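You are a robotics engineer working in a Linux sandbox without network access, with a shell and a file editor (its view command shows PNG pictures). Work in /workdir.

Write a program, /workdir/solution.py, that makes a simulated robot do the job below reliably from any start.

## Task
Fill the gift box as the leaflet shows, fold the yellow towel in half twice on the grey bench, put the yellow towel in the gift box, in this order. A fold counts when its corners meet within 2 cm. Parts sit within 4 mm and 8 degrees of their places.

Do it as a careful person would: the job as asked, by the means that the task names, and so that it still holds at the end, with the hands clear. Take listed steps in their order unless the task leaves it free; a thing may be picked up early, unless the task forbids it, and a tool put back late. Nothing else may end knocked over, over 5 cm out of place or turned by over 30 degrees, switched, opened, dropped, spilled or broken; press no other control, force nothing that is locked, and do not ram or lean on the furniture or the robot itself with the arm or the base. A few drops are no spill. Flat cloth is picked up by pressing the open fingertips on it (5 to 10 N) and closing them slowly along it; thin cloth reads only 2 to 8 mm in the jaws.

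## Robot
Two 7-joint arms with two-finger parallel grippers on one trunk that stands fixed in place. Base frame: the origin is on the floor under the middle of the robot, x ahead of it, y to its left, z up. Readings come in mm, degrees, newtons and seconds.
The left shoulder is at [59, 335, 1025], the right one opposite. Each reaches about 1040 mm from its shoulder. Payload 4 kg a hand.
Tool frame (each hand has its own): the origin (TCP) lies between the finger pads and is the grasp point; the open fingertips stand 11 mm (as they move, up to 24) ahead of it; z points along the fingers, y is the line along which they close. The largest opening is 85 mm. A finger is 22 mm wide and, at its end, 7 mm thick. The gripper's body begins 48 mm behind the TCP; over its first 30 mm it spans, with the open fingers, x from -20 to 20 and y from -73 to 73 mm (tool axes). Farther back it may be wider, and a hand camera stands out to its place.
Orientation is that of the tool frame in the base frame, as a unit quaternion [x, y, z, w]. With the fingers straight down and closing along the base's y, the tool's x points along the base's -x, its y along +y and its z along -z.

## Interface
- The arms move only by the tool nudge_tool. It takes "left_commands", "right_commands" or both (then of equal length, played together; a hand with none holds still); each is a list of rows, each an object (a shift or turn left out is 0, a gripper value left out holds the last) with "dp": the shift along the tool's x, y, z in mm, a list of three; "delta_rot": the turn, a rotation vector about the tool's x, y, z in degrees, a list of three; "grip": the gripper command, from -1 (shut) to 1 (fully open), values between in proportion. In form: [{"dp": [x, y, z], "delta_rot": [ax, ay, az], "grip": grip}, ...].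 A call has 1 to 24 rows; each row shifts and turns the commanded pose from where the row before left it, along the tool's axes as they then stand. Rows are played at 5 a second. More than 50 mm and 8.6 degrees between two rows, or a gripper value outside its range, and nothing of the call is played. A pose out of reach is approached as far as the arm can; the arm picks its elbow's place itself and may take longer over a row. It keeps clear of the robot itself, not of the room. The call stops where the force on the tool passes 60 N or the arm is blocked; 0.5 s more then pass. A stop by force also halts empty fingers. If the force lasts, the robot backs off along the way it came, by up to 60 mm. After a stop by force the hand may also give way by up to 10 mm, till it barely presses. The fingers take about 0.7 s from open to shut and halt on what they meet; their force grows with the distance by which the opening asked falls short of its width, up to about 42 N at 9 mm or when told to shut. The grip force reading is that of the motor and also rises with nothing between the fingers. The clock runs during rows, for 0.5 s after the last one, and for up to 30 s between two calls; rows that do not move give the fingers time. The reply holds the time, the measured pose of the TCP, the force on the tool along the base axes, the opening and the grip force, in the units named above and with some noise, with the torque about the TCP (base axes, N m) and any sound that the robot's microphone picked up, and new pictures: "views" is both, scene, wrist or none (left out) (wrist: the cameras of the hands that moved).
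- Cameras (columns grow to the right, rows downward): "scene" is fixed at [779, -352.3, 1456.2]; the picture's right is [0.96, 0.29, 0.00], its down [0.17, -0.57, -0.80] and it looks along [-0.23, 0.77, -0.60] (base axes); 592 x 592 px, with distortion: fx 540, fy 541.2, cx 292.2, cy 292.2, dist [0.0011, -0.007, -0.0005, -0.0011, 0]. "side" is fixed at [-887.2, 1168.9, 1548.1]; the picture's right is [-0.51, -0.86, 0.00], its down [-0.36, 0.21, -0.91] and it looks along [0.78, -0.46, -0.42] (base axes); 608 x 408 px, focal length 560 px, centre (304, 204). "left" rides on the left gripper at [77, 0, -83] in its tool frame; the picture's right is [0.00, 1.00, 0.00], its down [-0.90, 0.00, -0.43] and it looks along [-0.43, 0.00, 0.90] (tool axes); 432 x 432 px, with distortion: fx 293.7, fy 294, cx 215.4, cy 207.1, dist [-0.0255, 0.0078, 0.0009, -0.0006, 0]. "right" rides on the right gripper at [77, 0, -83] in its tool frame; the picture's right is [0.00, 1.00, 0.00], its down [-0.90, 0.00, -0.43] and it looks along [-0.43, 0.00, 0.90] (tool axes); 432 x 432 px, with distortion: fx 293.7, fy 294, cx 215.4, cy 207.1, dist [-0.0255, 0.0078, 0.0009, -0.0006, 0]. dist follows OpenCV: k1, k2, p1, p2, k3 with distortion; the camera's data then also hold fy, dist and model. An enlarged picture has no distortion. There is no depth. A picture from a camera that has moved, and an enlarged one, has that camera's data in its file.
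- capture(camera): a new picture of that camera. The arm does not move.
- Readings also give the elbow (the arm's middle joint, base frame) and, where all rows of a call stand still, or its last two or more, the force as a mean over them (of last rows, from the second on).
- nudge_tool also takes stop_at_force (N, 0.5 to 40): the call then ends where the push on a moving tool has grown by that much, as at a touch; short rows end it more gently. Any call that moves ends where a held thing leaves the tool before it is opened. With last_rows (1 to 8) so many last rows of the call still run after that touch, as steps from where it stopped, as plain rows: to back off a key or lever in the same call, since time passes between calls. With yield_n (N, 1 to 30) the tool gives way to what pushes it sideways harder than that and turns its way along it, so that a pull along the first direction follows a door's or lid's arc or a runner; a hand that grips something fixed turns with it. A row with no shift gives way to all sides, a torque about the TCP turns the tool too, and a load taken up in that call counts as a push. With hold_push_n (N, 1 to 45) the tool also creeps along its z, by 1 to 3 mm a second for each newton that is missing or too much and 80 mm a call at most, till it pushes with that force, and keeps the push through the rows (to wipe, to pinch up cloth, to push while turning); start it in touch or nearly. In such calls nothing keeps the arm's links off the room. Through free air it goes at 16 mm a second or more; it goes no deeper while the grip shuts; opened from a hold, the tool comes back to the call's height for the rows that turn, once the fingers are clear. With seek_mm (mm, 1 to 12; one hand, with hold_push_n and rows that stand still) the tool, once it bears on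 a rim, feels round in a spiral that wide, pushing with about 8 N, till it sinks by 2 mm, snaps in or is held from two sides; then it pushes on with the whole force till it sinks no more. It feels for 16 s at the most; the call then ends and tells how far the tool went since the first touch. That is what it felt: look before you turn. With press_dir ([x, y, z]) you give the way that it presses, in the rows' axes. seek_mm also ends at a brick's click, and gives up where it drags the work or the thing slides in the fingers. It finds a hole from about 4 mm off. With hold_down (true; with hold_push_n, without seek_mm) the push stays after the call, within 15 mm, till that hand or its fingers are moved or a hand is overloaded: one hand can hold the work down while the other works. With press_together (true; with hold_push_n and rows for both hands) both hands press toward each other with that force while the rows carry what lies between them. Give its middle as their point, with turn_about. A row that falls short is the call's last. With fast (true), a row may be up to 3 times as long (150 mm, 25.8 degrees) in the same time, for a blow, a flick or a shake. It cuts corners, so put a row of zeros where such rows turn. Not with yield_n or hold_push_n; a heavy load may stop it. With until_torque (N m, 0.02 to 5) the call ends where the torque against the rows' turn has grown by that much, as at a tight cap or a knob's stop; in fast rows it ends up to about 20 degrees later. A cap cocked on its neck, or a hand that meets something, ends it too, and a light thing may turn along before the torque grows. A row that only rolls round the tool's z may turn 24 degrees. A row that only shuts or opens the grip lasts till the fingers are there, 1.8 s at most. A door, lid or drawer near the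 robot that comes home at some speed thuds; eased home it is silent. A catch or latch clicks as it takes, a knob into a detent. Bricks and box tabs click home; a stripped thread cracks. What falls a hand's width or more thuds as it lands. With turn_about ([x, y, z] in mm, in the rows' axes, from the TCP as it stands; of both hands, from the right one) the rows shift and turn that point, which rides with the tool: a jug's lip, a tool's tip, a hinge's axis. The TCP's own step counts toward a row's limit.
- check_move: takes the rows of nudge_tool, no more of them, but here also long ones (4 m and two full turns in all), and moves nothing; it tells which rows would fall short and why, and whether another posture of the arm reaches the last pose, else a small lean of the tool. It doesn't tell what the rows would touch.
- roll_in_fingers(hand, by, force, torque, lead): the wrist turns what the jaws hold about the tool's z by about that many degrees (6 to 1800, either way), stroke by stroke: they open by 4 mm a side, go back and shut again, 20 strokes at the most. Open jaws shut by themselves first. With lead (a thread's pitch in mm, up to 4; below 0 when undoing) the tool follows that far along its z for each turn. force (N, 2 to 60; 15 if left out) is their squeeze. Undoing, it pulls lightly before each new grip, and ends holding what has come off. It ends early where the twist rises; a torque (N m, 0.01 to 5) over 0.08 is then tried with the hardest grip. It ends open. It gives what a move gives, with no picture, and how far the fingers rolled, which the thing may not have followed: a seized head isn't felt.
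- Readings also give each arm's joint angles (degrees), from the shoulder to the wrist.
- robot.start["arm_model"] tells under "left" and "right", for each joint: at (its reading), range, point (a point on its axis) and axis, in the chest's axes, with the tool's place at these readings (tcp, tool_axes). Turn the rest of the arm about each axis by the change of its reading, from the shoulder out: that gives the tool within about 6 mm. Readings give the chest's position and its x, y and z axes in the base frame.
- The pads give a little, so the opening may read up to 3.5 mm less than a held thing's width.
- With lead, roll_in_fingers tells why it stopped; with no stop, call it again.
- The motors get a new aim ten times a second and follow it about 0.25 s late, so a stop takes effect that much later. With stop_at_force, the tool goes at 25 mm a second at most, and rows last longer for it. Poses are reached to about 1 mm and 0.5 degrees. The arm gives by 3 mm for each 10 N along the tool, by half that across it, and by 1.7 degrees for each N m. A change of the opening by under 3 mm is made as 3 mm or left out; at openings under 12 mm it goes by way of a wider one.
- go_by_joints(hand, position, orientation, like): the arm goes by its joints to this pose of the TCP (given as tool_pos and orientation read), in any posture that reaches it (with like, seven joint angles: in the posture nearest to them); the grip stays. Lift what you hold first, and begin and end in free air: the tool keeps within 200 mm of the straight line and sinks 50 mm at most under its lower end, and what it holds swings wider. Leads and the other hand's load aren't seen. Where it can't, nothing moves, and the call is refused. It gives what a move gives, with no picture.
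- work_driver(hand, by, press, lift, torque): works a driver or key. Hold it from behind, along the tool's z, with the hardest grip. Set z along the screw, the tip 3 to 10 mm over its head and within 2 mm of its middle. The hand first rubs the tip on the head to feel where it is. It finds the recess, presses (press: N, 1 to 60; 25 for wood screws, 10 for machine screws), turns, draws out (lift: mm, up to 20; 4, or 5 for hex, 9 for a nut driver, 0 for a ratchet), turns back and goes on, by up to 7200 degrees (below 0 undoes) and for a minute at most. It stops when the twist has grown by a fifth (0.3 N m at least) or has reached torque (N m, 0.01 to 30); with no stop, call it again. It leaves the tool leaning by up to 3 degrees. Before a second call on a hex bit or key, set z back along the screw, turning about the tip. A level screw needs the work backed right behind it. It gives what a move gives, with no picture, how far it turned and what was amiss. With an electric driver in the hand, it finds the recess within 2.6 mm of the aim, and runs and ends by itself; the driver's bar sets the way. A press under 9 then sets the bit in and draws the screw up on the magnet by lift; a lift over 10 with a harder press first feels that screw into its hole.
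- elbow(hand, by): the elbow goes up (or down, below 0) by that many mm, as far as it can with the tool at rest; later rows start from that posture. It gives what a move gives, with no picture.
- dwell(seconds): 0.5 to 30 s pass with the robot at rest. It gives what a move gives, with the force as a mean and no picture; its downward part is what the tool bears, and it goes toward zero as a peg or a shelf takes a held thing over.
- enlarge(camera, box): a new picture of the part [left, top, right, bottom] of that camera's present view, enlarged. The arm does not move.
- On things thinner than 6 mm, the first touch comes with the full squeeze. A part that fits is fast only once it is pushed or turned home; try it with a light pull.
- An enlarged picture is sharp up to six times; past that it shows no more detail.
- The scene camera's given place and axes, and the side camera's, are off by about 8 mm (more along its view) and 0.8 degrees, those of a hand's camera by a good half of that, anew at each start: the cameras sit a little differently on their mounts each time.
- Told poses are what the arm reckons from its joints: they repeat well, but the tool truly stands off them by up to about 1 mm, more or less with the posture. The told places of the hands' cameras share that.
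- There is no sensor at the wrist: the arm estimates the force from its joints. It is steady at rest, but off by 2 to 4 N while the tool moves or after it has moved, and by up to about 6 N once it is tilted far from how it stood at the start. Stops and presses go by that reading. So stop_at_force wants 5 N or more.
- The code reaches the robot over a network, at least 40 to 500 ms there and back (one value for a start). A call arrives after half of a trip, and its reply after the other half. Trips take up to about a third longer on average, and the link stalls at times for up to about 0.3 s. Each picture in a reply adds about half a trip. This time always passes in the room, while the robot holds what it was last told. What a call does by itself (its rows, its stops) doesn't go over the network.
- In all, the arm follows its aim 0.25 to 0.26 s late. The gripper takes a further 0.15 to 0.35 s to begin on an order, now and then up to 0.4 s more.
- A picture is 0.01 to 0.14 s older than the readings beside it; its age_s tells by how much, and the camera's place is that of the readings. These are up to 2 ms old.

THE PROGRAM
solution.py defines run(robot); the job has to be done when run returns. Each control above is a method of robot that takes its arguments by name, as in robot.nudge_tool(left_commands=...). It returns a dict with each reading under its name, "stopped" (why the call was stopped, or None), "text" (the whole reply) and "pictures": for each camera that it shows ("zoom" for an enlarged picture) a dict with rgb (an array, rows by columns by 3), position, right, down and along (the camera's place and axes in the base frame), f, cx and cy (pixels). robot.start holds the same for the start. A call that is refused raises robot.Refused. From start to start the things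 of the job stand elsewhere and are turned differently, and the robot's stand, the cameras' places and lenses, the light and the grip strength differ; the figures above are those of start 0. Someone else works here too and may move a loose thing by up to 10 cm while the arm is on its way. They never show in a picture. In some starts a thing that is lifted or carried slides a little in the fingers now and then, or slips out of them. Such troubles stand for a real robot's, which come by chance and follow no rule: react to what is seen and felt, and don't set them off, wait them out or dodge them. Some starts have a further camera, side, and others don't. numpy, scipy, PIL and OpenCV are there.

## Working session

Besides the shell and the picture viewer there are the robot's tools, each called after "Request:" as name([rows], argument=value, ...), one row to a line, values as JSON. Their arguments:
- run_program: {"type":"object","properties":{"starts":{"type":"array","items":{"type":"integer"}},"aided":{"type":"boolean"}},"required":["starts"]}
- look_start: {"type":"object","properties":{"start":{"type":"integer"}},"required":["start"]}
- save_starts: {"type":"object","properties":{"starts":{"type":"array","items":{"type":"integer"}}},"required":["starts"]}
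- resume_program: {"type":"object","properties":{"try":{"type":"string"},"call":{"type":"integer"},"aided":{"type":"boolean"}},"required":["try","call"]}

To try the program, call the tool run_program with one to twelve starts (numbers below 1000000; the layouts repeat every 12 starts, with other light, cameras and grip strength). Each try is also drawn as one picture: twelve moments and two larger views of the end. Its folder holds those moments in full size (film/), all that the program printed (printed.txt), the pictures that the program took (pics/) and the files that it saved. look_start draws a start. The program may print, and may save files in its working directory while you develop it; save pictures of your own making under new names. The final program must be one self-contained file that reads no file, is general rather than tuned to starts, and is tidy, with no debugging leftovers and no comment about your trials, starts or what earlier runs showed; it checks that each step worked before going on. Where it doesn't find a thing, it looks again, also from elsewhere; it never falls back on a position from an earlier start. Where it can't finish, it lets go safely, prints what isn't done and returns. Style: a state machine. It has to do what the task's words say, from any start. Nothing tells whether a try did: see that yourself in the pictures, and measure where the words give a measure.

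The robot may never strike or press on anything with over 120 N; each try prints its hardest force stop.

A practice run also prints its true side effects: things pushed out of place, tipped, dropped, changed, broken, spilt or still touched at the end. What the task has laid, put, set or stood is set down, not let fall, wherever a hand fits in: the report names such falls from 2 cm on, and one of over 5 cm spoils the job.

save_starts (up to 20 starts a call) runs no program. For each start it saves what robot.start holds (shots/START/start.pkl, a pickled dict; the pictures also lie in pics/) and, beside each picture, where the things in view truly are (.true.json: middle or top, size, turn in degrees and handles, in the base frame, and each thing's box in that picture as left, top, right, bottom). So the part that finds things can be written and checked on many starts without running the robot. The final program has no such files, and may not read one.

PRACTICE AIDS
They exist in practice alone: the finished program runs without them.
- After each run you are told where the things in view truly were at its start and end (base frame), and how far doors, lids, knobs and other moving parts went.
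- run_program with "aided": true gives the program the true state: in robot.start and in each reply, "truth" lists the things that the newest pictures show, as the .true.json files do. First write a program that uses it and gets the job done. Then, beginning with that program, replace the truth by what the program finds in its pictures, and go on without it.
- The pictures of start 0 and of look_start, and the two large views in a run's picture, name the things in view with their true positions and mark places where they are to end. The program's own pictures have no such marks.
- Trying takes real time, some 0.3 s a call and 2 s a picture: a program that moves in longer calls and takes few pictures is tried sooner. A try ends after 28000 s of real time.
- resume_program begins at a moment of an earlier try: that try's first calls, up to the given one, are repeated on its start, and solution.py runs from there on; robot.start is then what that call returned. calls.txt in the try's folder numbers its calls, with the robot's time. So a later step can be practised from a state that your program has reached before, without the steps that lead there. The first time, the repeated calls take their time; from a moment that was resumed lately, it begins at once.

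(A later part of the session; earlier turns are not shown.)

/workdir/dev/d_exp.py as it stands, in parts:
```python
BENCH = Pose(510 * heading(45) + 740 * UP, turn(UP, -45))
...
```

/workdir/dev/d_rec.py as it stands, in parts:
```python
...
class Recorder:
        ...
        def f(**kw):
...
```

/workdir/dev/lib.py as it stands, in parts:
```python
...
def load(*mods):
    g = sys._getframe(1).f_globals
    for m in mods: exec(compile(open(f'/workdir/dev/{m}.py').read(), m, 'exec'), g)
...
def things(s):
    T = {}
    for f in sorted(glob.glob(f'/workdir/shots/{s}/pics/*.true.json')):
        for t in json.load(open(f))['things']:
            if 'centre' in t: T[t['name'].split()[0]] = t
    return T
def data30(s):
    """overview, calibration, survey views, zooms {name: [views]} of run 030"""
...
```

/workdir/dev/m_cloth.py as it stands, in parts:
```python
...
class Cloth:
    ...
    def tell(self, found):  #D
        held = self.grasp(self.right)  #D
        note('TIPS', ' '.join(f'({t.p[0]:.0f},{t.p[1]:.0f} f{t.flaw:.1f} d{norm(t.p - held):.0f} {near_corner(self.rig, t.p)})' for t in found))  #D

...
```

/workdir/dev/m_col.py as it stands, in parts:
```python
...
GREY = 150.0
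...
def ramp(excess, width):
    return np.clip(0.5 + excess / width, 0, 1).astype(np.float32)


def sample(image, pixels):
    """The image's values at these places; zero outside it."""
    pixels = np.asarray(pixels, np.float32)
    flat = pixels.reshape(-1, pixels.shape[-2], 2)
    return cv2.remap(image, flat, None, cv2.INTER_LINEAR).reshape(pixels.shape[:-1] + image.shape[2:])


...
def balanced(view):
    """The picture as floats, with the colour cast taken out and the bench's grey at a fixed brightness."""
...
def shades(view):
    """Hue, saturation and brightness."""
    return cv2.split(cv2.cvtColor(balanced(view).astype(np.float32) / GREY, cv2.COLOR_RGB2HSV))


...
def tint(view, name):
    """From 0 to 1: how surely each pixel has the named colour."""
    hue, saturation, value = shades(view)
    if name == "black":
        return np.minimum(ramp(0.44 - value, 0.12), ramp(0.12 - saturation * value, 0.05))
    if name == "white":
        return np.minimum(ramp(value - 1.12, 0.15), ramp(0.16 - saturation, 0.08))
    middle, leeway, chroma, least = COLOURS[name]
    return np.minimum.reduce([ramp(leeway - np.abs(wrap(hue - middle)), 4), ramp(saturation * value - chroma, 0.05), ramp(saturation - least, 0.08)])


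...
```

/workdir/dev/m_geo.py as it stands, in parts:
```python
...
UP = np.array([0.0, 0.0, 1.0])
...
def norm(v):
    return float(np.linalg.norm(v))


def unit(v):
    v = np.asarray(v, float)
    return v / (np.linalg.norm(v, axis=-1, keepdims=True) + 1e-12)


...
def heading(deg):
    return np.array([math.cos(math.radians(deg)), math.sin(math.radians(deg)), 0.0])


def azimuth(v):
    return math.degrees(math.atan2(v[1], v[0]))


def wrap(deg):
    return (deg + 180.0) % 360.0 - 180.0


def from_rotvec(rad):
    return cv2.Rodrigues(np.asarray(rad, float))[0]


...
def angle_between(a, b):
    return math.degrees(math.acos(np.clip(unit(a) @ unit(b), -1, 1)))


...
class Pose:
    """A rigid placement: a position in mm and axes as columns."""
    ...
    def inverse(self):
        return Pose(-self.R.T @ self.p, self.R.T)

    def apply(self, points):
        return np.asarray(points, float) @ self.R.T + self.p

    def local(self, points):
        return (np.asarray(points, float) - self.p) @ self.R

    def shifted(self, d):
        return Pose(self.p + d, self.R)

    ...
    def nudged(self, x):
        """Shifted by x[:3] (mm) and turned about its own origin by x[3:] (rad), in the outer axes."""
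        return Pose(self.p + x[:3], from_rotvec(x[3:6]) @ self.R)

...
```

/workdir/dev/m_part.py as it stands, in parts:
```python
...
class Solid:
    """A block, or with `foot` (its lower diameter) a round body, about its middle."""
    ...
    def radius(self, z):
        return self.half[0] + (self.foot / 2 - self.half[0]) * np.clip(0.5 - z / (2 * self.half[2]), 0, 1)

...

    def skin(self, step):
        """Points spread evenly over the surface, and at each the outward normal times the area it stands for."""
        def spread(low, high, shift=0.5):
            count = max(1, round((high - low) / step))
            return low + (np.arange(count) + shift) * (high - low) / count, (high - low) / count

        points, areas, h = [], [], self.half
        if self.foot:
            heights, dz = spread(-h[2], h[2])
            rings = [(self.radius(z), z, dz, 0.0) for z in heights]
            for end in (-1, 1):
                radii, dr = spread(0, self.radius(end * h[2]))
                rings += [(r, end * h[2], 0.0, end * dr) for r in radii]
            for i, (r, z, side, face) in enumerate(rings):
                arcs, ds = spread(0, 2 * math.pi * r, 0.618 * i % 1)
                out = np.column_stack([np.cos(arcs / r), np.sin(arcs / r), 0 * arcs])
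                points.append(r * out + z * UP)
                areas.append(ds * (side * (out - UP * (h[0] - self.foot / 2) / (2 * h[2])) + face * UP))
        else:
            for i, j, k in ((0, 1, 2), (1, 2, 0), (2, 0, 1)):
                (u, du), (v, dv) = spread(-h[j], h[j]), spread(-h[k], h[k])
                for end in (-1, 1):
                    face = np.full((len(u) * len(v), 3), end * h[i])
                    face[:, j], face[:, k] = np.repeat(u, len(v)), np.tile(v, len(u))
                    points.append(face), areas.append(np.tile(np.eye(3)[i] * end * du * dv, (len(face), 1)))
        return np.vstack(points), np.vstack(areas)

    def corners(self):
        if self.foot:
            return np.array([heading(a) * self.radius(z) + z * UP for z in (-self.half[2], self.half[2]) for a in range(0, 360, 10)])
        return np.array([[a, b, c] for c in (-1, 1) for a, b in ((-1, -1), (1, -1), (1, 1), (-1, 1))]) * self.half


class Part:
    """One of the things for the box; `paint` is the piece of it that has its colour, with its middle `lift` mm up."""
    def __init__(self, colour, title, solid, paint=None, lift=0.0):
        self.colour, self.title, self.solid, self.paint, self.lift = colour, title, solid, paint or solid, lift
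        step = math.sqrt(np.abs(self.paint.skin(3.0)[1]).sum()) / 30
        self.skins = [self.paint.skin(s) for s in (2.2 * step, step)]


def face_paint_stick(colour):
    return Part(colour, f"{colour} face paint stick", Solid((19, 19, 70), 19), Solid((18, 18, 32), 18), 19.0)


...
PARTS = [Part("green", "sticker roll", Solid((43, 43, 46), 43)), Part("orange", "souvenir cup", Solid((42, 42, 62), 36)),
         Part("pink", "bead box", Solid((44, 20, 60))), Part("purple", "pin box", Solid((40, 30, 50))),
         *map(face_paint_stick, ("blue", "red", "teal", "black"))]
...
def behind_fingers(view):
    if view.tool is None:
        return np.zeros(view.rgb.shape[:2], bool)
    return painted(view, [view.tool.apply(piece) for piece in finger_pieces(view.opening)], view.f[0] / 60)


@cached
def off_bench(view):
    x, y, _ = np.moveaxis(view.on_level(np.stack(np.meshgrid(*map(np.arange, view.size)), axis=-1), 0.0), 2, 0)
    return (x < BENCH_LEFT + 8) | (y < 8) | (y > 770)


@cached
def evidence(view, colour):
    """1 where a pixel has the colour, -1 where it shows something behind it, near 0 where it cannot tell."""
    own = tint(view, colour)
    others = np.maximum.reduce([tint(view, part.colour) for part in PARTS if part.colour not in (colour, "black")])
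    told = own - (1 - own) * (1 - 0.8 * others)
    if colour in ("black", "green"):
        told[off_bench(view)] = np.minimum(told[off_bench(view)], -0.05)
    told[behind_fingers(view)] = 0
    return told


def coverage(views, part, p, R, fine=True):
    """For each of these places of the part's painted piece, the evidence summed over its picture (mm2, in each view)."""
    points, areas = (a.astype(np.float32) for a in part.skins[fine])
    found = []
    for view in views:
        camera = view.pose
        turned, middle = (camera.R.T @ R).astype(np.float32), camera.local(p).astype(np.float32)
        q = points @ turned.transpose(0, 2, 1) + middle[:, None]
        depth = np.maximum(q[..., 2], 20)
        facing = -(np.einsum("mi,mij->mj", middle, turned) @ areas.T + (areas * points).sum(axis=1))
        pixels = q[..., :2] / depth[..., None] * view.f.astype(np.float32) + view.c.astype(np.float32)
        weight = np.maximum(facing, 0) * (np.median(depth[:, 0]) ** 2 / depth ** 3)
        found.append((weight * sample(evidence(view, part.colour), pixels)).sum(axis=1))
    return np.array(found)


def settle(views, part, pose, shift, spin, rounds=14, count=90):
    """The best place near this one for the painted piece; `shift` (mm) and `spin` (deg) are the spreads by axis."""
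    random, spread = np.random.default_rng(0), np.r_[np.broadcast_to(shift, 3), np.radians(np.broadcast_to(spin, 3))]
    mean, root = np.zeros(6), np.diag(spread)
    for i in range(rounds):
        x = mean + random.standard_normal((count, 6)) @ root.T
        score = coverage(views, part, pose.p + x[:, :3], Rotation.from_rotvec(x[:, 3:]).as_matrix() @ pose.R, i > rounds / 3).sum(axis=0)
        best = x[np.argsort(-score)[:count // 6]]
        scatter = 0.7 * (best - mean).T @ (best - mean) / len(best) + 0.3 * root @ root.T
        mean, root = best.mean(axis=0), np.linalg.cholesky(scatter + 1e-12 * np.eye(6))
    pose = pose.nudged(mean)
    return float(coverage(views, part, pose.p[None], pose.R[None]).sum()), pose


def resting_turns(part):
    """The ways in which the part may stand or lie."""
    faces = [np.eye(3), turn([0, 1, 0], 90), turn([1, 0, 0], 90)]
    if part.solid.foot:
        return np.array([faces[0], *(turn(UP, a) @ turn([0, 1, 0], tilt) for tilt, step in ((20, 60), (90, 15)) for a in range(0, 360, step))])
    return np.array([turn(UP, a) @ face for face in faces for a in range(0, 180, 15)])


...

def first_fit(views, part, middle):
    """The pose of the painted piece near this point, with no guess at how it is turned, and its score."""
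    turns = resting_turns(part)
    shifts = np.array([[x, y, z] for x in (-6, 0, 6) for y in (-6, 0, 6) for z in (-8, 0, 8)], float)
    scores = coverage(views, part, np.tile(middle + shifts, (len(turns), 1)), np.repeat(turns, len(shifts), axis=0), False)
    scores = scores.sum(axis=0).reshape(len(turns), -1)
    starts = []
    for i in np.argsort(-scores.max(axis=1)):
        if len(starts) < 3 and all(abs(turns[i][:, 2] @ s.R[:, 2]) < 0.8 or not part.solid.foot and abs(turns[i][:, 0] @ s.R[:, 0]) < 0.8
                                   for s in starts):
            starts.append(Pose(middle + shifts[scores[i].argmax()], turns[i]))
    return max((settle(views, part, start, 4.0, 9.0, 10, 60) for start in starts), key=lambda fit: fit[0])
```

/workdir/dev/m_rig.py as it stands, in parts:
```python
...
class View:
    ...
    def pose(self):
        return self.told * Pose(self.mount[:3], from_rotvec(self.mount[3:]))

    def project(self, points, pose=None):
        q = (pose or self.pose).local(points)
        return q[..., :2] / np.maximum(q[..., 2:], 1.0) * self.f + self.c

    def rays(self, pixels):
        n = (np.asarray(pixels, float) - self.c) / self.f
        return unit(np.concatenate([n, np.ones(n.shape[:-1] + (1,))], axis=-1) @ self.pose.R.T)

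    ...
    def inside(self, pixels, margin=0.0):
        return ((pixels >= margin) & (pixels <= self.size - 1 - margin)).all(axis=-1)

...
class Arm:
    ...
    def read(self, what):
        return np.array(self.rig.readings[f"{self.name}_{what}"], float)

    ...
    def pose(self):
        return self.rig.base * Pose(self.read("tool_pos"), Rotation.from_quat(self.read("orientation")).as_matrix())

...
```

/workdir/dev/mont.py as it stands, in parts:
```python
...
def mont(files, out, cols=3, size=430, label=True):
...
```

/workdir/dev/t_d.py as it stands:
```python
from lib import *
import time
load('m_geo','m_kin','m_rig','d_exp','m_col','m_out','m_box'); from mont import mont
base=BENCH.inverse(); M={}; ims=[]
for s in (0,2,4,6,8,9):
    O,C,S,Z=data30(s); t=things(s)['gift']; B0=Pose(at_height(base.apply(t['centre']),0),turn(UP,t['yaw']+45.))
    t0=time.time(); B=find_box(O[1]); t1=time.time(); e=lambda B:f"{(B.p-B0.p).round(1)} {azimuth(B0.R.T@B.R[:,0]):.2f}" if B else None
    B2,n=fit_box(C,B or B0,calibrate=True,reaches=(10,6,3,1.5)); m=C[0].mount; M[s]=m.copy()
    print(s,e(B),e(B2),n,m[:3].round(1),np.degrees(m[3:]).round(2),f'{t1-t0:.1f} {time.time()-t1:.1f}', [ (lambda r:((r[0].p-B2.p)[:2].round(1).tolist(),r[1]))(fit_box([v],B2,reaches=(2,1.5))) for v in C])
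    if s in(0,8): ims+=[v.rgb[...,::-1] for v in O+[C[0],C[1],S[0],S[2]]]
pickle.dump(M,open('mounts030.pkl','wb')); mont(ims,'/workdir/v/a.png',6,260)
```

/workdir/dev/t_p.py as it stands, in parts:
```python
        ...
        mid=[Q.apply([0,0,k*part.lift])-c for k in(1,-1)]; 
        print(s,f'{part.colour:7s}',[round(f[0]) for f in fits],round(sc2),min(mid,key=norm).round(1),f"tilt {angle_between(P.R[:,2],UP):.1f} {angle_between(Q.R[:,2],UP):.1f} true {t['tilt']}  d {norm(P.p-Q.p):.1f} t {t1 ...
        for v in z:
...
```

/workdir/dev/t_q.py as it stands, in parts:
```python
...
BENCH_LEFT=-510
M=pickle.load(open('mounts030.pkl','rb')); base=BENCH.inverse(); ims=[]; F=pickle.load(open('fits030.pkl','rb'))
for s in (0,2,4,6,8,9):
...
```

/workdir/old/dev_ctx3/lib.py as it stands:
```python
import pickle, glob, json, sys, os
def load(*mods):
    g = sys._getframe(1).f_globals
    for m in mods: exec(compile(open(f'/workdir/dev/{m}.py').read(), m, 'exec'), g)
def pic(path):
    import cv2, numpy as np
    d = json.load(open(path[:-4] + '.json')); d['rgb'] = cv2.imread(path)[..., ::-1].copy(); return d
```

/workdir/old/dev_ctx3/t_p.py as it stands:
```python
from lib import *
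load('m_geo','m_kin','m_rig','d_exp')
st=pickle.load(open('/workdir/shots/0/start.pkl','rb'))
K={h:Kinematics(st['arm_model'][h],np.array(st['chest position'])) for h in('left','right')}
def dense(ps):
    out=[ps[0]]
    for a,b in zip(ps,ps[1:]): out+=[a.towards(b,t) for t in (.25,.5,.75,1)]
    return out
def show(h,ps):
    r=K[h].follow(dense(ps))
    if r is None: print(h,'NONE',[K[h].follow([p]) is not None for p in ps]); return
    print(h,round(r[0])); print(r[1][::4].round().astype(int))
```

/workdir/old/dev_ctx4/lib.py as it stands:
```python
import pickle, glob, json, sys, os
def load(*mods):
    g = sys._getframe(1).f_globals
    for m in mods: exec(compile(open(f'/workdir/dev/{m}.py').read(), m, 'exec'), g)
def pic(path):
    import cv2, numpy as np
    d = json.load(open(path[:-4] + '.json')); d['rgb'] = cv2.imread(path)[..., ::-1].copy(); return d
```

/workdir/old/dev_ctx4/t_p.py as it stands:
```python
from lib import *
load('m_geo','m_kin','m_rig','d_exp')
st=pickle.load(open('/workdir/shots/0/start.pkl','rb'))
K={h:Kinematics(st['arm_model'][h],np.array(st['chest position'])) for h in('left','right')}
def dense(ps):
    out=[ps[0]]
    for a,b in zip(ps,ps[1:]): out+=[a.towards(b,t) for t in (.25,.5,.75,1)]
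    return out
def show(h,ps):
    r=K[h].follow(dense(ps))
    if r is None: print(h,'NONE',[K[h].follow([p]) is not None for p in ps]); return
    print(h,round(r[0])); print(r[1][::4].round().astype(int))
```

```bash
cd /workdir/dev; python3 - <<'E'
s=open('m_col.py').read()
s=s.replace('''        return np.minimum(ramp(0.44 - value, 0.12), ramp(0.12 - saturation * value, 0.05))
''','''        r, g, b = cv2.split(balanced(view) / GREY)
        return np.minimum.reduce([ramp(0.44 - value, 0.12), ramp(0.12 - saturation * value, 0.05), ramp(0.03 - g + (r + b) / 2, 0.02)])
''')
open('m_col.py','w').write(s)
s=open('m_part.py').read()
a=s.index('@cached\ndef off_bench'); b=s.index('def coverage')
s=s[:a]+'''@cached
def off_bench(view):
    """The pixels outside the bench's top, which is the largest patch of plain grey."""
    if view.whole:
        pixels = np.stack(np.meshgrid(*map(np.arange, view.size)), axis=-1)
        return sample(off_bench(view.whole).astype(np.float32), view.whole.project(view.pose.p + 1e4 * view.rays(pixels))) > 0.5
    _, saturation, value = shades(view)
    labels, _ = ndimage.label(ndimage.binary_opening((saturation < 0.2) & (value > 0.68), iterations=3))
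    patch = np.argwhere(labels == np.bincount(labels[labels > 0], minlength=1).argmax())[:, ::-1].astype(np.int32)
    return cv2.fillConvexPoly(np.ones(labels.shape, np.uint8), cv2.convexHull(patch), 0) > 0


@cached
def evidence(view, colour):
    """1 where a pixel has the colour, -1 where it shows something behind it, near 0 where it cannot tell."""
    own = tint(view, colour)
    others = [tint(view, part.colour) for part in PARTS if part.colour not in (colour, "black")]
    unsure = np.maximum.reduce([*others, ramp(0.33 - shades(view)[2], 0.1) * (colour != "black")])
    told = own - (1 - own) * (1 - 0.85 * unsure)
    if colour in ("black", "green"):
        told[off_bench(view)] = np.minimum(told[off_bench(view)], -0.05)
    told[behind_fingers(view)] = 0
    return told


'''+s[b:]
a=s.index('def coverage'); b=s.index('def settle')
s=s[:a]+'''def coverage(view, image, skin, p, R):
    """The image summed over the picture of this skin (in mm2) at each of these places; also the picture's whole area."""
    (points, areas), camera = skin, view.pose
    turned, middle = (camera.R.T @ R).astype(np.float32), camera.local(p).astype(np.float32)
    q = points @ turned.transpose(0, 2, 1) + middle[:, None]
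    depth = np.maximum(q[..., 2], 20)
    facing = -(np.einsum("mi,mij->mj", middle, turned) @ areas.T + (areas * points).sum(axis=1))
    pixels = q[..., :2] / depth[..., None] * view.f.astype(np.float32) + view.c.astype(np.float32)
    weight = np.maximum(facing, 0) * (np.median(depth[:, 0]) ** 2 / depth ** 3)
    return (weight * sample(image, pixels)).sum(axis=1), weight.sum(axis=1)


def scores(views, part, p, R, fine=True):
    """How much of the part's colour its painted piece covers at each of these places, less what else it covers."""
    return sum(coverage(view, evidence(view, part.colour), part.skins[fine], p, R)[0] for view in views)


def agreement(view, part, pose):
    """The share of the part's painted piece that the view can tell about, and the share that shows its colour."""
    told, place = evidence(view, part.colour), (pose.apply(part.lift * UP)[None], pose.R[None])
    (seen, area), (right, _) = (coverage(view, image, part.skins[1], *place) for image in (np.abs(told), np.maximum(told, 0)))
    return float(seen[0] / area[0]), float(right[0] / area[0])


'''+s[b:]
s=s.replace("score = coverage(views, part, pose.p + x[:, :3], Rotation.from_rotvec(x[:, 3:]).as_matrix() @ pose.R, i > rounds / 3).sum(axis=0)","score = scores(views, part, pose.p + x[:, :3], Rotation.from_rotvec(x[:, 3:]).as_matrix() @ pose.R, i > rounds / 2)")
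s=s.replace("float(coverage(views, part, pose.p[None], pose.R[None]).sum())","float(scores(views, part, pose.p[None], pose.R[None])[0])")
s=s.replace('''        self.skins = [self.paint.skin(s) for s in (2.2 * step, step)]
''','''        self.skins = [self.paint.skin(s, open_below=bool(paint)) for s in (2.0 * step, step)]
''')
s=s.replace("def skin(self, step):","def skin(self, step, open_below=False):").replace('''            for end in (-1, 1):
                radii''','''            for end in (-1, 1)[open_below:]:
                radii''').replace("return np.vstack(points), np.vstack(areas)","return np.vstack(points).astype(np.float32), np.vstack(areas).astype(np.float32)")
a=s.index('def first_fit')
s=s[:a]+'''def first_fit(views, part, middle):
    """The pose of the painted piece near this point, with no guess at how it is turned, and its score."""
    turns = resting_turns(part)
    shifts = np.array([[x, y, z] for x in (-5, 0, 5) for y in (-5, 0, 5) for z in (-7, 0, 7)], float)
    rough = scores(views, part, np.tile(middle + shifts, (len(turns), 1)), np.repeat(turns, len(shifts), axis=0), False).reshape(len(turns), -1)
    starts = []
    for i in np.argsort(-rough.max(axis=1)):
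        if part.solid.foot:
            new = all(turns[i][:, 2] @ start.R[:, 2] < 0.8 for start in starts)
        else:
            new = all(np.abs(np.diag(turns[i].T @ start.R)).min() < 0.8 for start in starts)
        if new and len(starts) < 5:
            starts.append(Pose(middle + shifts[rough[i].argmax()], turns[i]))
    return max((settle(views, part, start, 3.5, 8.0, 9, 54) for start in starts), key=lambda fit: fit[0])
'''
open('m_part.py','w').write(s)
s=open('t_p.py').read()
s=s.replace('''d {norm(P.p-Q.p):.1f} t''','''d {norm(P.p-Q.p):.1f} ag {np.round([agreement(v,part,Q*Pose(-part.lift*UP)) for v in z],2).ravel()} t''').replace("{t1-t0:.1f} {t2-t1:.1f} {t3-t2:.1f}","{t3-t0:.1f}")
open('t_p.py','w').write(s)
E
python3 t_p.py 2 9 0 4 6 8
```

```text
2 green   [6190] 6508 [-1.4 -1.1  1.9] tilt 1.1 0.5 true 0  d 0.7 ag [0.95 0.84 0.92 0.88 0.99 0.96] t 1.6
2 orange  [7529] 8166 [0.4 0.3 1.5] tilt 0.9 1.0 true 0  d 2.0 ag [0.97 0.94 0.96 0.92 0.99 0.97] t 1.0
2 pink    [6459] 5746 [-0.2  1.4  1.3] tilt 0.2 4.1 true 0  d 2.3 ag [0.89 0.79 0.97 0.86 1.   0.93] t 1.1
2 purple  [7435] 7185 [ 0.2 -1.4 -0.1] tilt 15.2 19.7 true 16  d 2.2 ag [0.98 0.92 0.99 0.94 1.   0.95] t 1.0
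2 blue    [1653] 1723 [-1.6 -1.4  1.2] tilt 2.2 1.0 true 0  d 0.8 ag [1.   0.96 0.99 0.98 1.   0.97] t 0.8
2 red     [1439, 9] 1560 [ 0.9 -0.3  1.9] tilt 94.8 93.7 true 90  d 0.4 ag [0.99 0.94 1.   0.99 0.99 0.96] t 1.3
2 teal    [1499] 1596 [-0.3 -0.4  1.5] tilt 1.1 0.8 true 0  d 0.3 ag [0.99 0.98 0.91 0.85 0.99 0.96] t 0.8
2 black   [1335, 313] 1653 [1.  2.  1.3] tilt 5.7 3.5 true 0  d 1.9 ag [0.96 0.89 0.98 0.91 0.99 0.93] t 1.3
9 green   [4866] 5332 [ 0.4 -0.9  2. ] tilt 1.8 1.7 true 0  d 1.1 ag [0.96 0.79 0.97 0.87 0.98 0.83] t 1.4
9 orange  [7080] 7435 [-1.  -0.9  1.6] tilt 86.9 86.1 true 88  d 3.3 ag [0.96 0.87 0.96 0.91 0.94 0.86] t 1.0
9 pink    [8681] 8285 [-0.4 -2.   1.9] tilt 89.1 88.6 true 90  d 1.5 ag [0.92 0.88 0.97 0.93 0.99 0.97] t 1.2
9 purple  [8226] 7769 [ 0.9 -1.   3.5] tilt 91.8 89.1 true 90  d 3.0 ag [0.99 0.91 0.99 0.89 0.99 0.92] t 1.1
9 blue    [1723] 1718 [1.6 0.  1. ] tilt 0.9 1.6 true 0  d 0.7 ag [1.   0.99 0.98 0.94 1.   0.96] t 0.9
9 red     [1619] 1775 [ 1.7 -1.3  1.5] tilt 3.0 2.2 true 0  d 0.5 ag [1.   0.97 1.   0.96 0.99 0.99] t 0.9
9 teal    [1777] 1792 [1.  1.4 0.7] tilt 2.6 2.2 true 0  d 0.5 ag [1.   0.96 1.   0.96 0.99 0.96] t 0.9
9 black   [1163, 522] 1587 [1.8 1.1 0.9] tilt 4.8 2.0 true 0  d 1.9 ag [0.96 0.89 0.97 0.9  0.98 0.89] t 1.5
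0 green   [5444] 5697 [-1.2 -0.1  3. ] tilt 3.0 2.3 true 0  d 1.8 ag [0.93 0.84 0.94 0.77 1.   0.94] t 1.4
0 orange  [7668] 7972 [-1.1 -0.1  2.7] tilt 0.7 1.3 true 0  d 3.4 ag [0.96 0.95 0.92 0.9  0.99 0.98] t 0.8
0 pink    [7077] 6998 [-0.6  0.4  1.9] tilt 1.5 0.6 true 0  d 1.4 ag [0.99 0.96 1.   0.97 0.84 0.8 ] t 1.0
0 purple  [7530] 7671 [-1.6 -1.3  2.3] tilt 89.6 87.4 true 90  d 1.4 ag [0.98 0.95 0.97 0.97 0.56 0.56] t 0.9
0 blue    [1546] 1648 [-0.3 -0.7  2.4] tilt 1.6 0.3 true 0  d 1.0 ag [0.99 0.95 0.98 0.94 0.99 0.97] t 0.7
0 red     [1308, 12] 1428 [-0.4 -0.1  3.8] tilt 97.5 93.5 true 90  d 2.3 ag [0.99 0.94 1.   0.99 0.76 0.67] t 1.2
0 teal    [1515] 1636 [-1.8  0.1  2. ] tilt 1.1 1.3 true 0  d 0.2 ag [0.92 0.86 0.99 0.96 1.   0.96] t 0.7
0 black   [1055, 183] 1474 [0.9 0.6 1.1] tilt 7.6 3.5 true 0  d 1.9 ag [0.94 0.85 0.96 0.89 0.95 0.92] t 1.3
4 green   [4985] 5379 [-0.7 -1.9  3.5] tilt 0.1 0.3 true 0  d 1.7 ag [0.94 0.78 0.96 0.84 0.99 0.85] t 1.2
4 orange  [7175] 7493 [-0.5 -0.1  2.6] tilt 0.6 0.6 true 0  d 3.0 ag [0.86 0.81 0.96 0.92 0.97 0.95] t 0.8
4 pink    [6930] 6740 [-1.6 -0.1  1. ] tilt 0.9 0.9 true 0  d 0.4 ag [0.97 0.94 0.98 0.94 0.99 0.96] t 1.0
4 purple  [7815] 7326 [ 0.2 -1.5  4.4] tilt 91.1 87.9 true 90  d 2.3 ag [0.93 0.9  0.96 0.9  0.92 0.79] t 0.9
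4 blue    [1699, 1406] 1721 [ 0.  -2.2  2.4] tilt 2.0 2.2 true 0  d 0.4 ag [0.99 0.97 0.97 0.93 0.99 0.97] t 1.1
4 red     [1665, 42] 1717 [-0.7  0.3  1.8] tilt 1.0 1.2 true 0  d 0.4 ag [0.99 0.97 0.99 0.95 1.   0.96] t 1.1
4 teal    [1575] 1640 [ 0.2 -1.3  2. ] tilt 92.8 92.1 true 90  d 0.9 ag [1.   0.94 1.   0.99 0.99 0.99] t 0.8
4 black   [1402, 484] 1566 [-1.7  1.2  1.8] tilt 6.4 2.8 true 0  d 1.6 ag [0.93 0.87 0.99 0.94 0.82 0.72] t 1.2
6 green   [6005] 5959 [ 0.5 -2.9  1.2] tilt 18.9 16.6 true 21  d 0.4 ag [0.91 0.84 0.94 0.78 0.95 0.81] t 1.1
6 orange  [7269] 7509 [1.1 0.9 3.1] tilt 2.4 1.2 true 0  d 3.0 ag [0.98 0.95 0.92 0.84 0.99 0.96] t 0.7
6 pink    [6482] 6328 [-1.   0.   1.6] tilt 0.8 0.4 true 0  d 0.7 ag [0.99 0.97 0.99 0.96 0.99 0.94] t 0.8
6 purple  [6206] 5697 [-2.3 -0.8  4.1] tilt 14.0 14.9 true 14  d 1.0 ag [0.84 0.67 1.   0.89 0.98 0.95] t 0.8
6 blue    [1716] 1725 [0.1 1.8 2.5] tilt 0.5 1.9 true 0  d 0.3 ag [1.   0.96 1.   0.96 0.83 0.8 ] t 0.7
6 red     [1630, 72] 1663 [1.1 0.1 1.8] tilt 1.4 2.4 true 0  d 0.2 ag [0.98 0.96 1.   0.96 0.99 0.98] t 1.1
6 teal    [1423] 1514 [ 0.  -0.1  2.2] tilt 0.4 1.5 true 0  d 0.3 ag [0.93 0.88 0.88 0.83 1.   0.99] t 0.6
6 black   [1052, 326] 1159 [-1.5 -0.3  1.3] tilt 4.6 0.8 true 0  d 0.4 ag [0.81 0.71 0.93 0.84 0.8  0.68] t 1.1
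8 green   [3912] 4164 [-4.5 -4.9  8.3] tilt 25.9 27.0 true 14  d 2.2 ag [0.87 0.84 0.95 0.64 0.98 0.74] t 1.2
8 orange  [7174] 7427 [ 0.5 -1.   3.1] tilt 1.0 0.9 true 0  d 2.0 ag [0.95 0.93 0.92 0.89 0.97 0.94] t 0.6
8 pink    [8344] 8079 [ 0.8 -7.1  5.6] tilt 93.1 90.3 true 90  d 3.7 ag [1.   0.96 1.   0.93 0.94 0.9 ] t 0.8
8 purple  [7415] 7254 [-5.2 -0.4  4.6] tilt 86.0 90.3 true 90  d 1.1 ag [0.98 0.97 0.97 0.83 0.76 0.76] t 0.8
8 blue    [1561] 1643 [-2.9 -2.9  3.3] tilt 2.2 1.4 true 0  d 1.0 ag [0.99 0.94 0.98 0.92 0.98 0.96] t 0.6
8 red     [1650, 189] 1665 [ 1.6 -0.8  3.1] tilt 0.4 4.1 true 0  d 0.7 ag [0.99 0.95 0.97 0.92 0.99 0.97] t 0.9
8 teal    [1486] 1517 [-2.8 -0.7  2.9] tilt 1.4 0.7 true 0  d 0.4 ag [0.87 0.81 0.98 0.93 0.99 0.98] t 0.6
8 black   [1163, 274] 1304 [1.6 1.1 2.1] tilt 5.0 3.0 true 0  d 2.4 ag [0.96 0.89 0.98 0.91 0.91 0.68] t 1.1
```

```bash
cd /workdir/dev; python3 - <<'E'
s=open('m_part.py').read()
s=s.replace('''    def corners(self):''','''    def edges(self, eye, open_below=False):
        """Points on the edges and outlines that show from the eye, and the way these run there."""
        h, t, lines = self.half, np.linspace(-0.85, 0.85, 14), []
        if self.foot:
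            out = np.array([heading(a) for a in range(0, 360, 10)])
            for end in (-1, 1):
                rim = self.radius(end * h[2]) * out + end * h[2] * UP
                shows = (((eye - rim) * out).sum(axis=1) > 0) | (end * eye[2] > h[2] and not (open_below and end < 0))
                lines.append((rim[shows], np.cross(UP, out[shows])))
            ratio = (h[0] + (h[0] - self.foot / 2) * (eye[2] - h[2]) / (2 * h[2])) / max(math.hypot(*eye[:2]), 1e-6)
            for side in (-1, 1) if abs(ratio) < 0.9 else ():
                way = heading(azimuth(eye) + side * math.degrees(math.acos(ratio)))
                lines.append((np.outer(self.radius(t * h[2]), way) + np.outer(t * h[2], UP), np.tile(UP, (len(t), 1))))
        else:
            for i, j, k in ((0, 1, 2), (1, 2, 0), (2, 0, 1)):
                for a, b in ((-1, -1), (1, -1), (1, 1), (-1, 1)):
                    if a * eye[j] > h[j] or b * eye[k] > h[k]:
                        points = np.zeros((len(t), 3))
                        points[:, i], points[:, j], points[:, k] = t * h[i], a * h[j], b * h[k]
                        lines.append((points, np.tile(np.eye(3)[i], (len(t), 1))))
        return [np.vstack(column) for column in zip(*lines)]

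    def corners(self):''')
s=s.replace('''

def face_paint_stick''','''
    def edges(self, eye):
        points, ways = self.solid.edges(eye)
        if self.paint is self.solid:
            return points, ways
        cap, cap_ways = self.paint.edges(eye - self.lift * UP, open_below=True)
        body = points[:, 2] < self.lift - self.paint.half[2]
        return np.vstack([points[body], cap + self.lift * UP]), np.vstack([ways[body], cap_ways])


def face_paint_stick''')
s+='''

@cached
def log_colour(view):
    return np.log(balanced(view) + 25).astype(np.float32)


def edge_offsets(view, part, pose, reach):
    """The part's edge points that the view shows clearly, the way across each edge, and how far along it the edge is seen."""
    points, ways = part.edges(pose.local(view.pose.p))
    points = pose.apply(points)
    across = unit(np.cross(points - view.pose.p, ways @ pose.R.T))
    t, step = np.linspace(-reach - 1, reach + 1, 41, retstep=True)
    pixels = view.project(points[:, None] + t[:, None] * across[:, None])
    change = np.linalg.norm(ndimage.gaussian_filter1d(sample(log_colour(view), pixels), 0.3 / step, axis=1, order=1), axis=2) / step
    rows, i = np.arange(len(points)), (change * np.exp(-0.5 * (t / reach) ** 2))[:, 3:-3].argmax(axis=1) + 3
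    a, b, c = change[rows, i - 1], change[rows, i], change[rows, i + 1]
    offsets = t[i] + step * np.clip((a - c) / np.minimum(2 * (a - 2 * b + c), -1e-6), -2, 2)
    clear = (b > 0.1) & view.inside(pixels, 1).all(axis=1) & (sample(behind_fingers(view).astype(np.float32), pixels[:, 20:21])[:, 0] < 0.5)
    return points[clear], across[clear], offsets[clear], np.minimum(b[clear] / 0.3, 1)


def refine(views, part, pose, freedom, slack=1.0, reaches=(4.0, 3.0, 2.0, 1.5, 1.0, 0.7)):
    """Fits the part's edges to the pictures; returns its pose and the share of its edge points that agree.

    The rows of `freedom` are the shifts (mm) and turns (rad) that are to be expected; each view may be off by `slack` mm."""
    count, x = len(freedom), np.zeros(len(freedom) + 3 * len(views))
    for reach in reaches:
        rows, offsets, weights, fitted = [], [], [], pose.nudged(x[:count] @ freedom)
        for i, view in enumerate(views):
            own = slice(count + 3 * i, count + 3 * i + 3)
            placed = fitted.shifted(slack * x[own])
            points, across, offset, weight = edge_offsets(view, part, placed, reach)
            row = np.zeros((len(points), len(x)))
            row[:, :count], row[:, own] = np.hstack([across, np.cross(points - placed.p, across)]) @ freedom.T, slack * across
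            rows.append(row), offsets.append(offset), weights.append(weight)
        J, offsets, weights, step = np.vstack(rows), np.concatenate(offsets), np.concatenate(weights), np.zeros(len(x))
        for softness in (0.8, 0.5, 0.3, 0.3):
            w = 2.0 * weights / (1 + ((offsets - J @ step) / (softness * reach)) ** 2)
            step = np.linalg.solve(J.T * w @ J + np.eye(len(x)), J.T * w @ offsets - x)
        x += step
    return pose.nudged(x[:count] @ freedom), float((np.abs(offsets - J @ step) < 0.4).sum() / max(len(offsets), 30))


FREE = np.diag([5.0, 5.0, 5.0, 0.2, 0.2, 0.2])
'''
open('m_part.py','w').write(s)
E
cat > t_p.py <<'E'
from lib import *
import time
load('m_geo','m_kin','m_rig','d_exp','m_col','m_out','m_box','m_part','m_hand'); from mont import mont
M=pickle.load(open('mounts030.pkl','rb')); base=BENCH.inverse(); ims=[]; F=pickle.load(open('fits030.pkl','rb')); G={}
for s in map(int,sys.argv[1:]):
    O,C,S,Z=data30(s); S[0].mount[:]=M[s]; T=things(s)
    for part in PARTS:
        t0=time.time(); t=T[part.colour]; c=base.apply(t['centre']); z=[v for v in Z[[k for k in Z if k.startswith(part.colour)][0]]]
        P=Pose(*F[s,part.colour])*Pose(-part.lift*UP)
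        Q,ok=refine(z,part,P,FREE); G[s,part.colour]=(Q.p,Q.R)
        print(s,f'{part.colour:7s}',(Q.p-c).round(1),f"tilt {angle_between(Q.R[:,2],UP):.1f} true {t['tilt']} ok {ok:.2f} t {time.time()-t0:.1f}", '' if part.solid.foot else f"yaw {wrap(2*(azimuth(Q.R[:,0])-t['yaw']-45))/2:.1f}")
        for v in z[:2]:
            im=np.clip(balanced(v),0,255)[...,::-1].astype(np.uint8).copy()
            for p in v.project(Q.apply(part.edges(Q.local(v.pose.p))[0])): cv2.circle(im,tuple((p*16).astype(int)),16,(0,255,255),-1,cv2.LINE_AA,4)
            ims.append(im[60:-60,60:-60])
mont(ims[:32],'/workdir/v/a.png',8,230); pickle.dump(G,open('fits030b.pkl','wb'))
E
python3 t_p.py 2 9 0 4 6 8; python3 t_d.py | cut -c1-110
```

```text
2 green   [-1.3 -0.6  0.8] tilt 0.1 true 0 ok 0.95 t 0.3 
2 orange  [-0.1  1.   0.6] tilt 0.5 true 0 ok 0.80 t 0.1 
2 pink    [-0.3  0.8 -1. ] tilt 0.4 true 0 ok 0.91 t 0.1 yaw -0.3
2 purple  [ 0.1 -0.9 -1. ] tilt 15.9 true 16 ok 0.82 t 0.1 yaw -0.4
2 blue    [-1.7 -0.8  1. ] tilt 0.2 true 0 ok 0.65 t 0.1 
2 red     [ 1.   0.1 -0.1] tilt 90.8 true 90 ok 0.65 t 0.1 
2 teal    [-0.7 -0.4  0.2] tilt 0.4 true 0 ok 0.65 t 0.1 
2 black   [1.2 0.8 0.8] tilt 0.5 true 0 ok 0.55 t 0.1 
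9 green   [ 0.2 -0.   0.5] tilt 0.1 true 0 ok 0.87 t 0.3 
9 orange  [-0.3 -0.3  0.1] tilt 89.1 true 88 ok 0.74 t 0.1 
9 pink    [-0.5 -1.1 -1.5] tilt 89.9 true 90 ok 0.92 t 0.1 yaw 0.4
9 purple  [ 1.2 -2.   0.3] tilt 89.6 true 90 ok 0.68 t 0.1 yaw 89.2
9 blue    [0.8 0.1 0.4] tilt 0.4 true 0 ok 0.65 t 0.1 
9 red     [ 1.1 -1.5  0.8] tilt 1.0 true 0 ok 0.66 t 0.1 
9 teal    [ 0.9  1.4 -0.4] tilt 0.2 true 0 ok 0.62 t 0.1 
9 black   [1.6 0.7 0.1] tilt 0.1 true 0 ok 0.65 t 0.1 
0 green   [-1.2  0.4  1.2] tilt 0.2 true 0 ok 0.92 t 0.3 
0 orange  [-1.3  0.7  0.8] tilt 2.4 true 0 ok 0.55 t 0.1 
0 pink    [-0.1  1.6 -0.4] tilt 0.6 true 0 ok 0.90 t 0.1 yaw -0.1
0 purple  [-1.8 -1.   0. ] tilt 89.7 true 90 ok 0.84 t 0.1 yaw -0.8
0 blue    [-0.7 -0.2  1.5] tilt 0.4 true 0 ok 0.59 t 0.1 
0 red     [-0.6  1.3  1.6] tilt 89.1 true 90 ok 0.70 t 0.1 
0 teal    [-1.1  0.4  1.5] tilt 0.2 true 0 ok 0.66 t 0.1 
0 black   [-0.4 -0.6  1. ] tilt 0.1 true 0 ok 0.63 t 0.1 
4 green   [-0.7 -1.4  1.8] tilt 0.2 true 0 ok 0.92 t 0.3 
4 orange  [-0.9  0.5  1.1] tilt 2.9 true 0 ok 0.62 t 0.1 
4 pink    [-1.4  0.3  0.3] tilt 0.1 true 0 ok 0.85 t 0.1 yaw 0.1
4 purple  [-1.1 -1.4  1.5] tilt 91.4 true 90 ok 0.48 t 0.1 yaw 70.2
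4 blue    [-0.5 -1.3  1.5] tilt 0.4 true 0 ok 0.63 t 0.1 
4 red     [-0.4  0.4  1.6] tilt 0.2 true 0 ok 0.61 t 0.1 
4 teal    [ 0.  -0.8  0.7] tilt 90.8 true 90 ok 0.65 t 0.1 
4 black   [-1.6  0.4  1.9] tilt 0.2 true 0 ok 0.54 t 0.1 
6 green   [-0.5 -1.5  1.2] tilt 21.2 true 21 ok 0.86 t 0.3 
6 orange  [-0.  1.  2.] tilt 0.8 true 0 ok 0.75 t 0.1 
6 pink    [-0.8  0.7 -0.4] tilt 0.4 true 0 ok 0.89 t 0.1 yaw -0.2
6 purple  [-2.1 -0.6 -0.4] tilt 14.0 true 14 ok 0.77 t 0.1 yaw -0.7
6 blue    [0.5 1.8 1.6] tilt 0.1 true 0 ok 0.55 t 0.1 
6 red     [ 0.5 -0.3  1.4] tilt 0.1 true 0 ok 0.62 t 0.1 
6 teal    [-0.2 -0.2  1.4] tilt 0.2 true 0 ok 0.59 t 0.1 
6 black   [-1.4 -0.7  1.5] tilt 0.1 true 0 ok 0.67 t 0.1 
8 green   [-5.6 -4.3  5.3] tilt 24.3 true 14 ok 0.52 t 0.3 
8 orange  [-0.1 -0.9  2.2] tilt 0.3 true 0 ok 0.79 t 0.1 
8 pink    [ 3.1 -2.4  0.4] tilt 89.6 true 90 ok 0.87 t 0.1 yaw -1.4
8 purple  [-5.3  0.1  1.3] tilt 90.6 true 90 ok 0.89 t 0.1 yaw -1.7
8 blue    [-3.6 -2.3  2.3] tilt 0.3 true 0 ok 0.64 t 0.1 
8 red     [ 0.8 -1.8  2.3] tilt 0.3 true 0 ok 0.65 t 0.1 
8 teal    [-2.8 -0.5  2.6] tilt 0.1 true 0 ok 0.64 t 0.1 
8 black   [ 1.7 -0.   2.5] tilt 0.1 true 0 ok 0.58 t 0.1 
0 [-1.5 -0.2  0. ] 0.09 [-1.2  2.  -0.4] 0.11 925 [-0.5  0.9  2.7] [ 0.22  0.07 -0.11] 1.2 0.7 [([-0.1, -0.1],
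2 [-1.8 -0.8  0. ] 0.47 [-0.1  0.7 -0.9] 0.02 1048 [-1.8 -3.  -7.1] [-0.26  0.18  0.57] 1.1 0.7 [([-0.1, 0.2],
4 [-0.1  3.5  0. ] 0.05 [-1.2  0.2  0.2] 0.29 1022 [ -1.4   5.1 -10.8] [0.17 0.11 0.04] 1.3 0.8 [([-0.2, 0.3],
6 [-0.9  9.2  0. ] -0.06 [-0.2 -0.2  0.3] -0.44 1025 [ 0.3  4.4 -0.8] [-0.62 -0.04  0.42] 1.2 0.7 [([0.2, 0.5]
8 [-2.1  0.9  0. ] 0.02 [-0.9 -2.5  0.2] -1.58 852 [ 4.6 -0.9  0.2] [-0.3  -0.73  1.46] 1.1 0.7 [([1.0, 1.9], 
9 [ 0.2 -0.6  0. ] -0.69 [-0.3 -1.   0.6] -0.29 950 [-1.1  2.8  1.4] [ 0.15  0.29 -0.4 ] 1.1 0.7 [([-0.1, 0.2]
```

```bash
cd /workdir/dev; cat > t_q.py <<'E'
from lib import *
load('m_geo','m_kin','m_rig','d_exp','m_col','m_out','m_box','m_part','m_hand'); from mont import mont
M=pickle.load(open('mounts030.pkl','rb')); F=pickle.load(open('fits030b.pkl','rb')); D={}
for s in (2,9,0,4,6,8):
    O,C,S,Z=data30(s); S[0].mount[:]=M[s]
    for p in PARTS: D[s,p.colour]=Z[[k for k in Z if k.startswith(p.colour)][0]]
def test(mk,keys): return np.mean([refine(D[k],mk,Pose(*F[k]),FREE,reaches=(2,1.5,1,.7))[1] for k in keys])
K=[(s,c) for s in (2,9,0,4) for c in('red','teal','black')]
for L in (28,29,30,31,32,34): print('cap',L,[round(test(Part('red','',Solid((19,19,70),19),Solid((d,d,L),d),35-L/2),K),2) for d in (17,17.5,18,18.5)])
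K=[(s,'orange') for s in (2,9,0,4,6)]
for top in (40,41,42): print('cup',top,[round(test(Part('orange','',Solid((top,top,62),d)),K),2) for d in (35,36,37,38,39)])
ims=[]
for k in [(8,'green'),(4,'purple'),(0,'orange'),(2,'red')]:
    part=[p for p in PARTS if p.colour==k[1]][0]; Q=Pose(*F[k])
    for v in D[k]:
        im=np.clip(balanced(v),0,255)[...,::-1].astype(np.uint8).copy()
        for p in v.project(Q.apply(part.edges(Q.local(v.pose.p))[0])): cv2.circle(im,tuple((p*16).astype(int)),16,(0,255,255),-1,cv2.LINE_AA,4)
        ims.append(im[50:-50,50:-50])
mont(ims,'/workdir/v/a.png',6,280)
E
python3 t_q.py | sed 's/np.float64//g'
```

```text
cap 28 [(0.52), (0.56), (0.67), (0.83)]
cap 29 [(0.53), (0.6), (0.71), (0.83)]
cap 30 [(0.58), (0.66), (0.72), (0.77)]
cap 31 [(0.57), (0.58), (0.65), (0.75)]
cap 32 [(0.55), (0.56), (0.63), (0.73)]
cap 34 [(0.54), (0.57), (0.64), (0.78)]
cup 40 [(0.58), (0.6), (0.7), (0.74), (0.65)]
cup 41 [(0.65), (0.69), (0.72), (0.74), (0.61)]
cup 42 [(0.69), (0.72), (0.78), (0.76), (0.62)]
```

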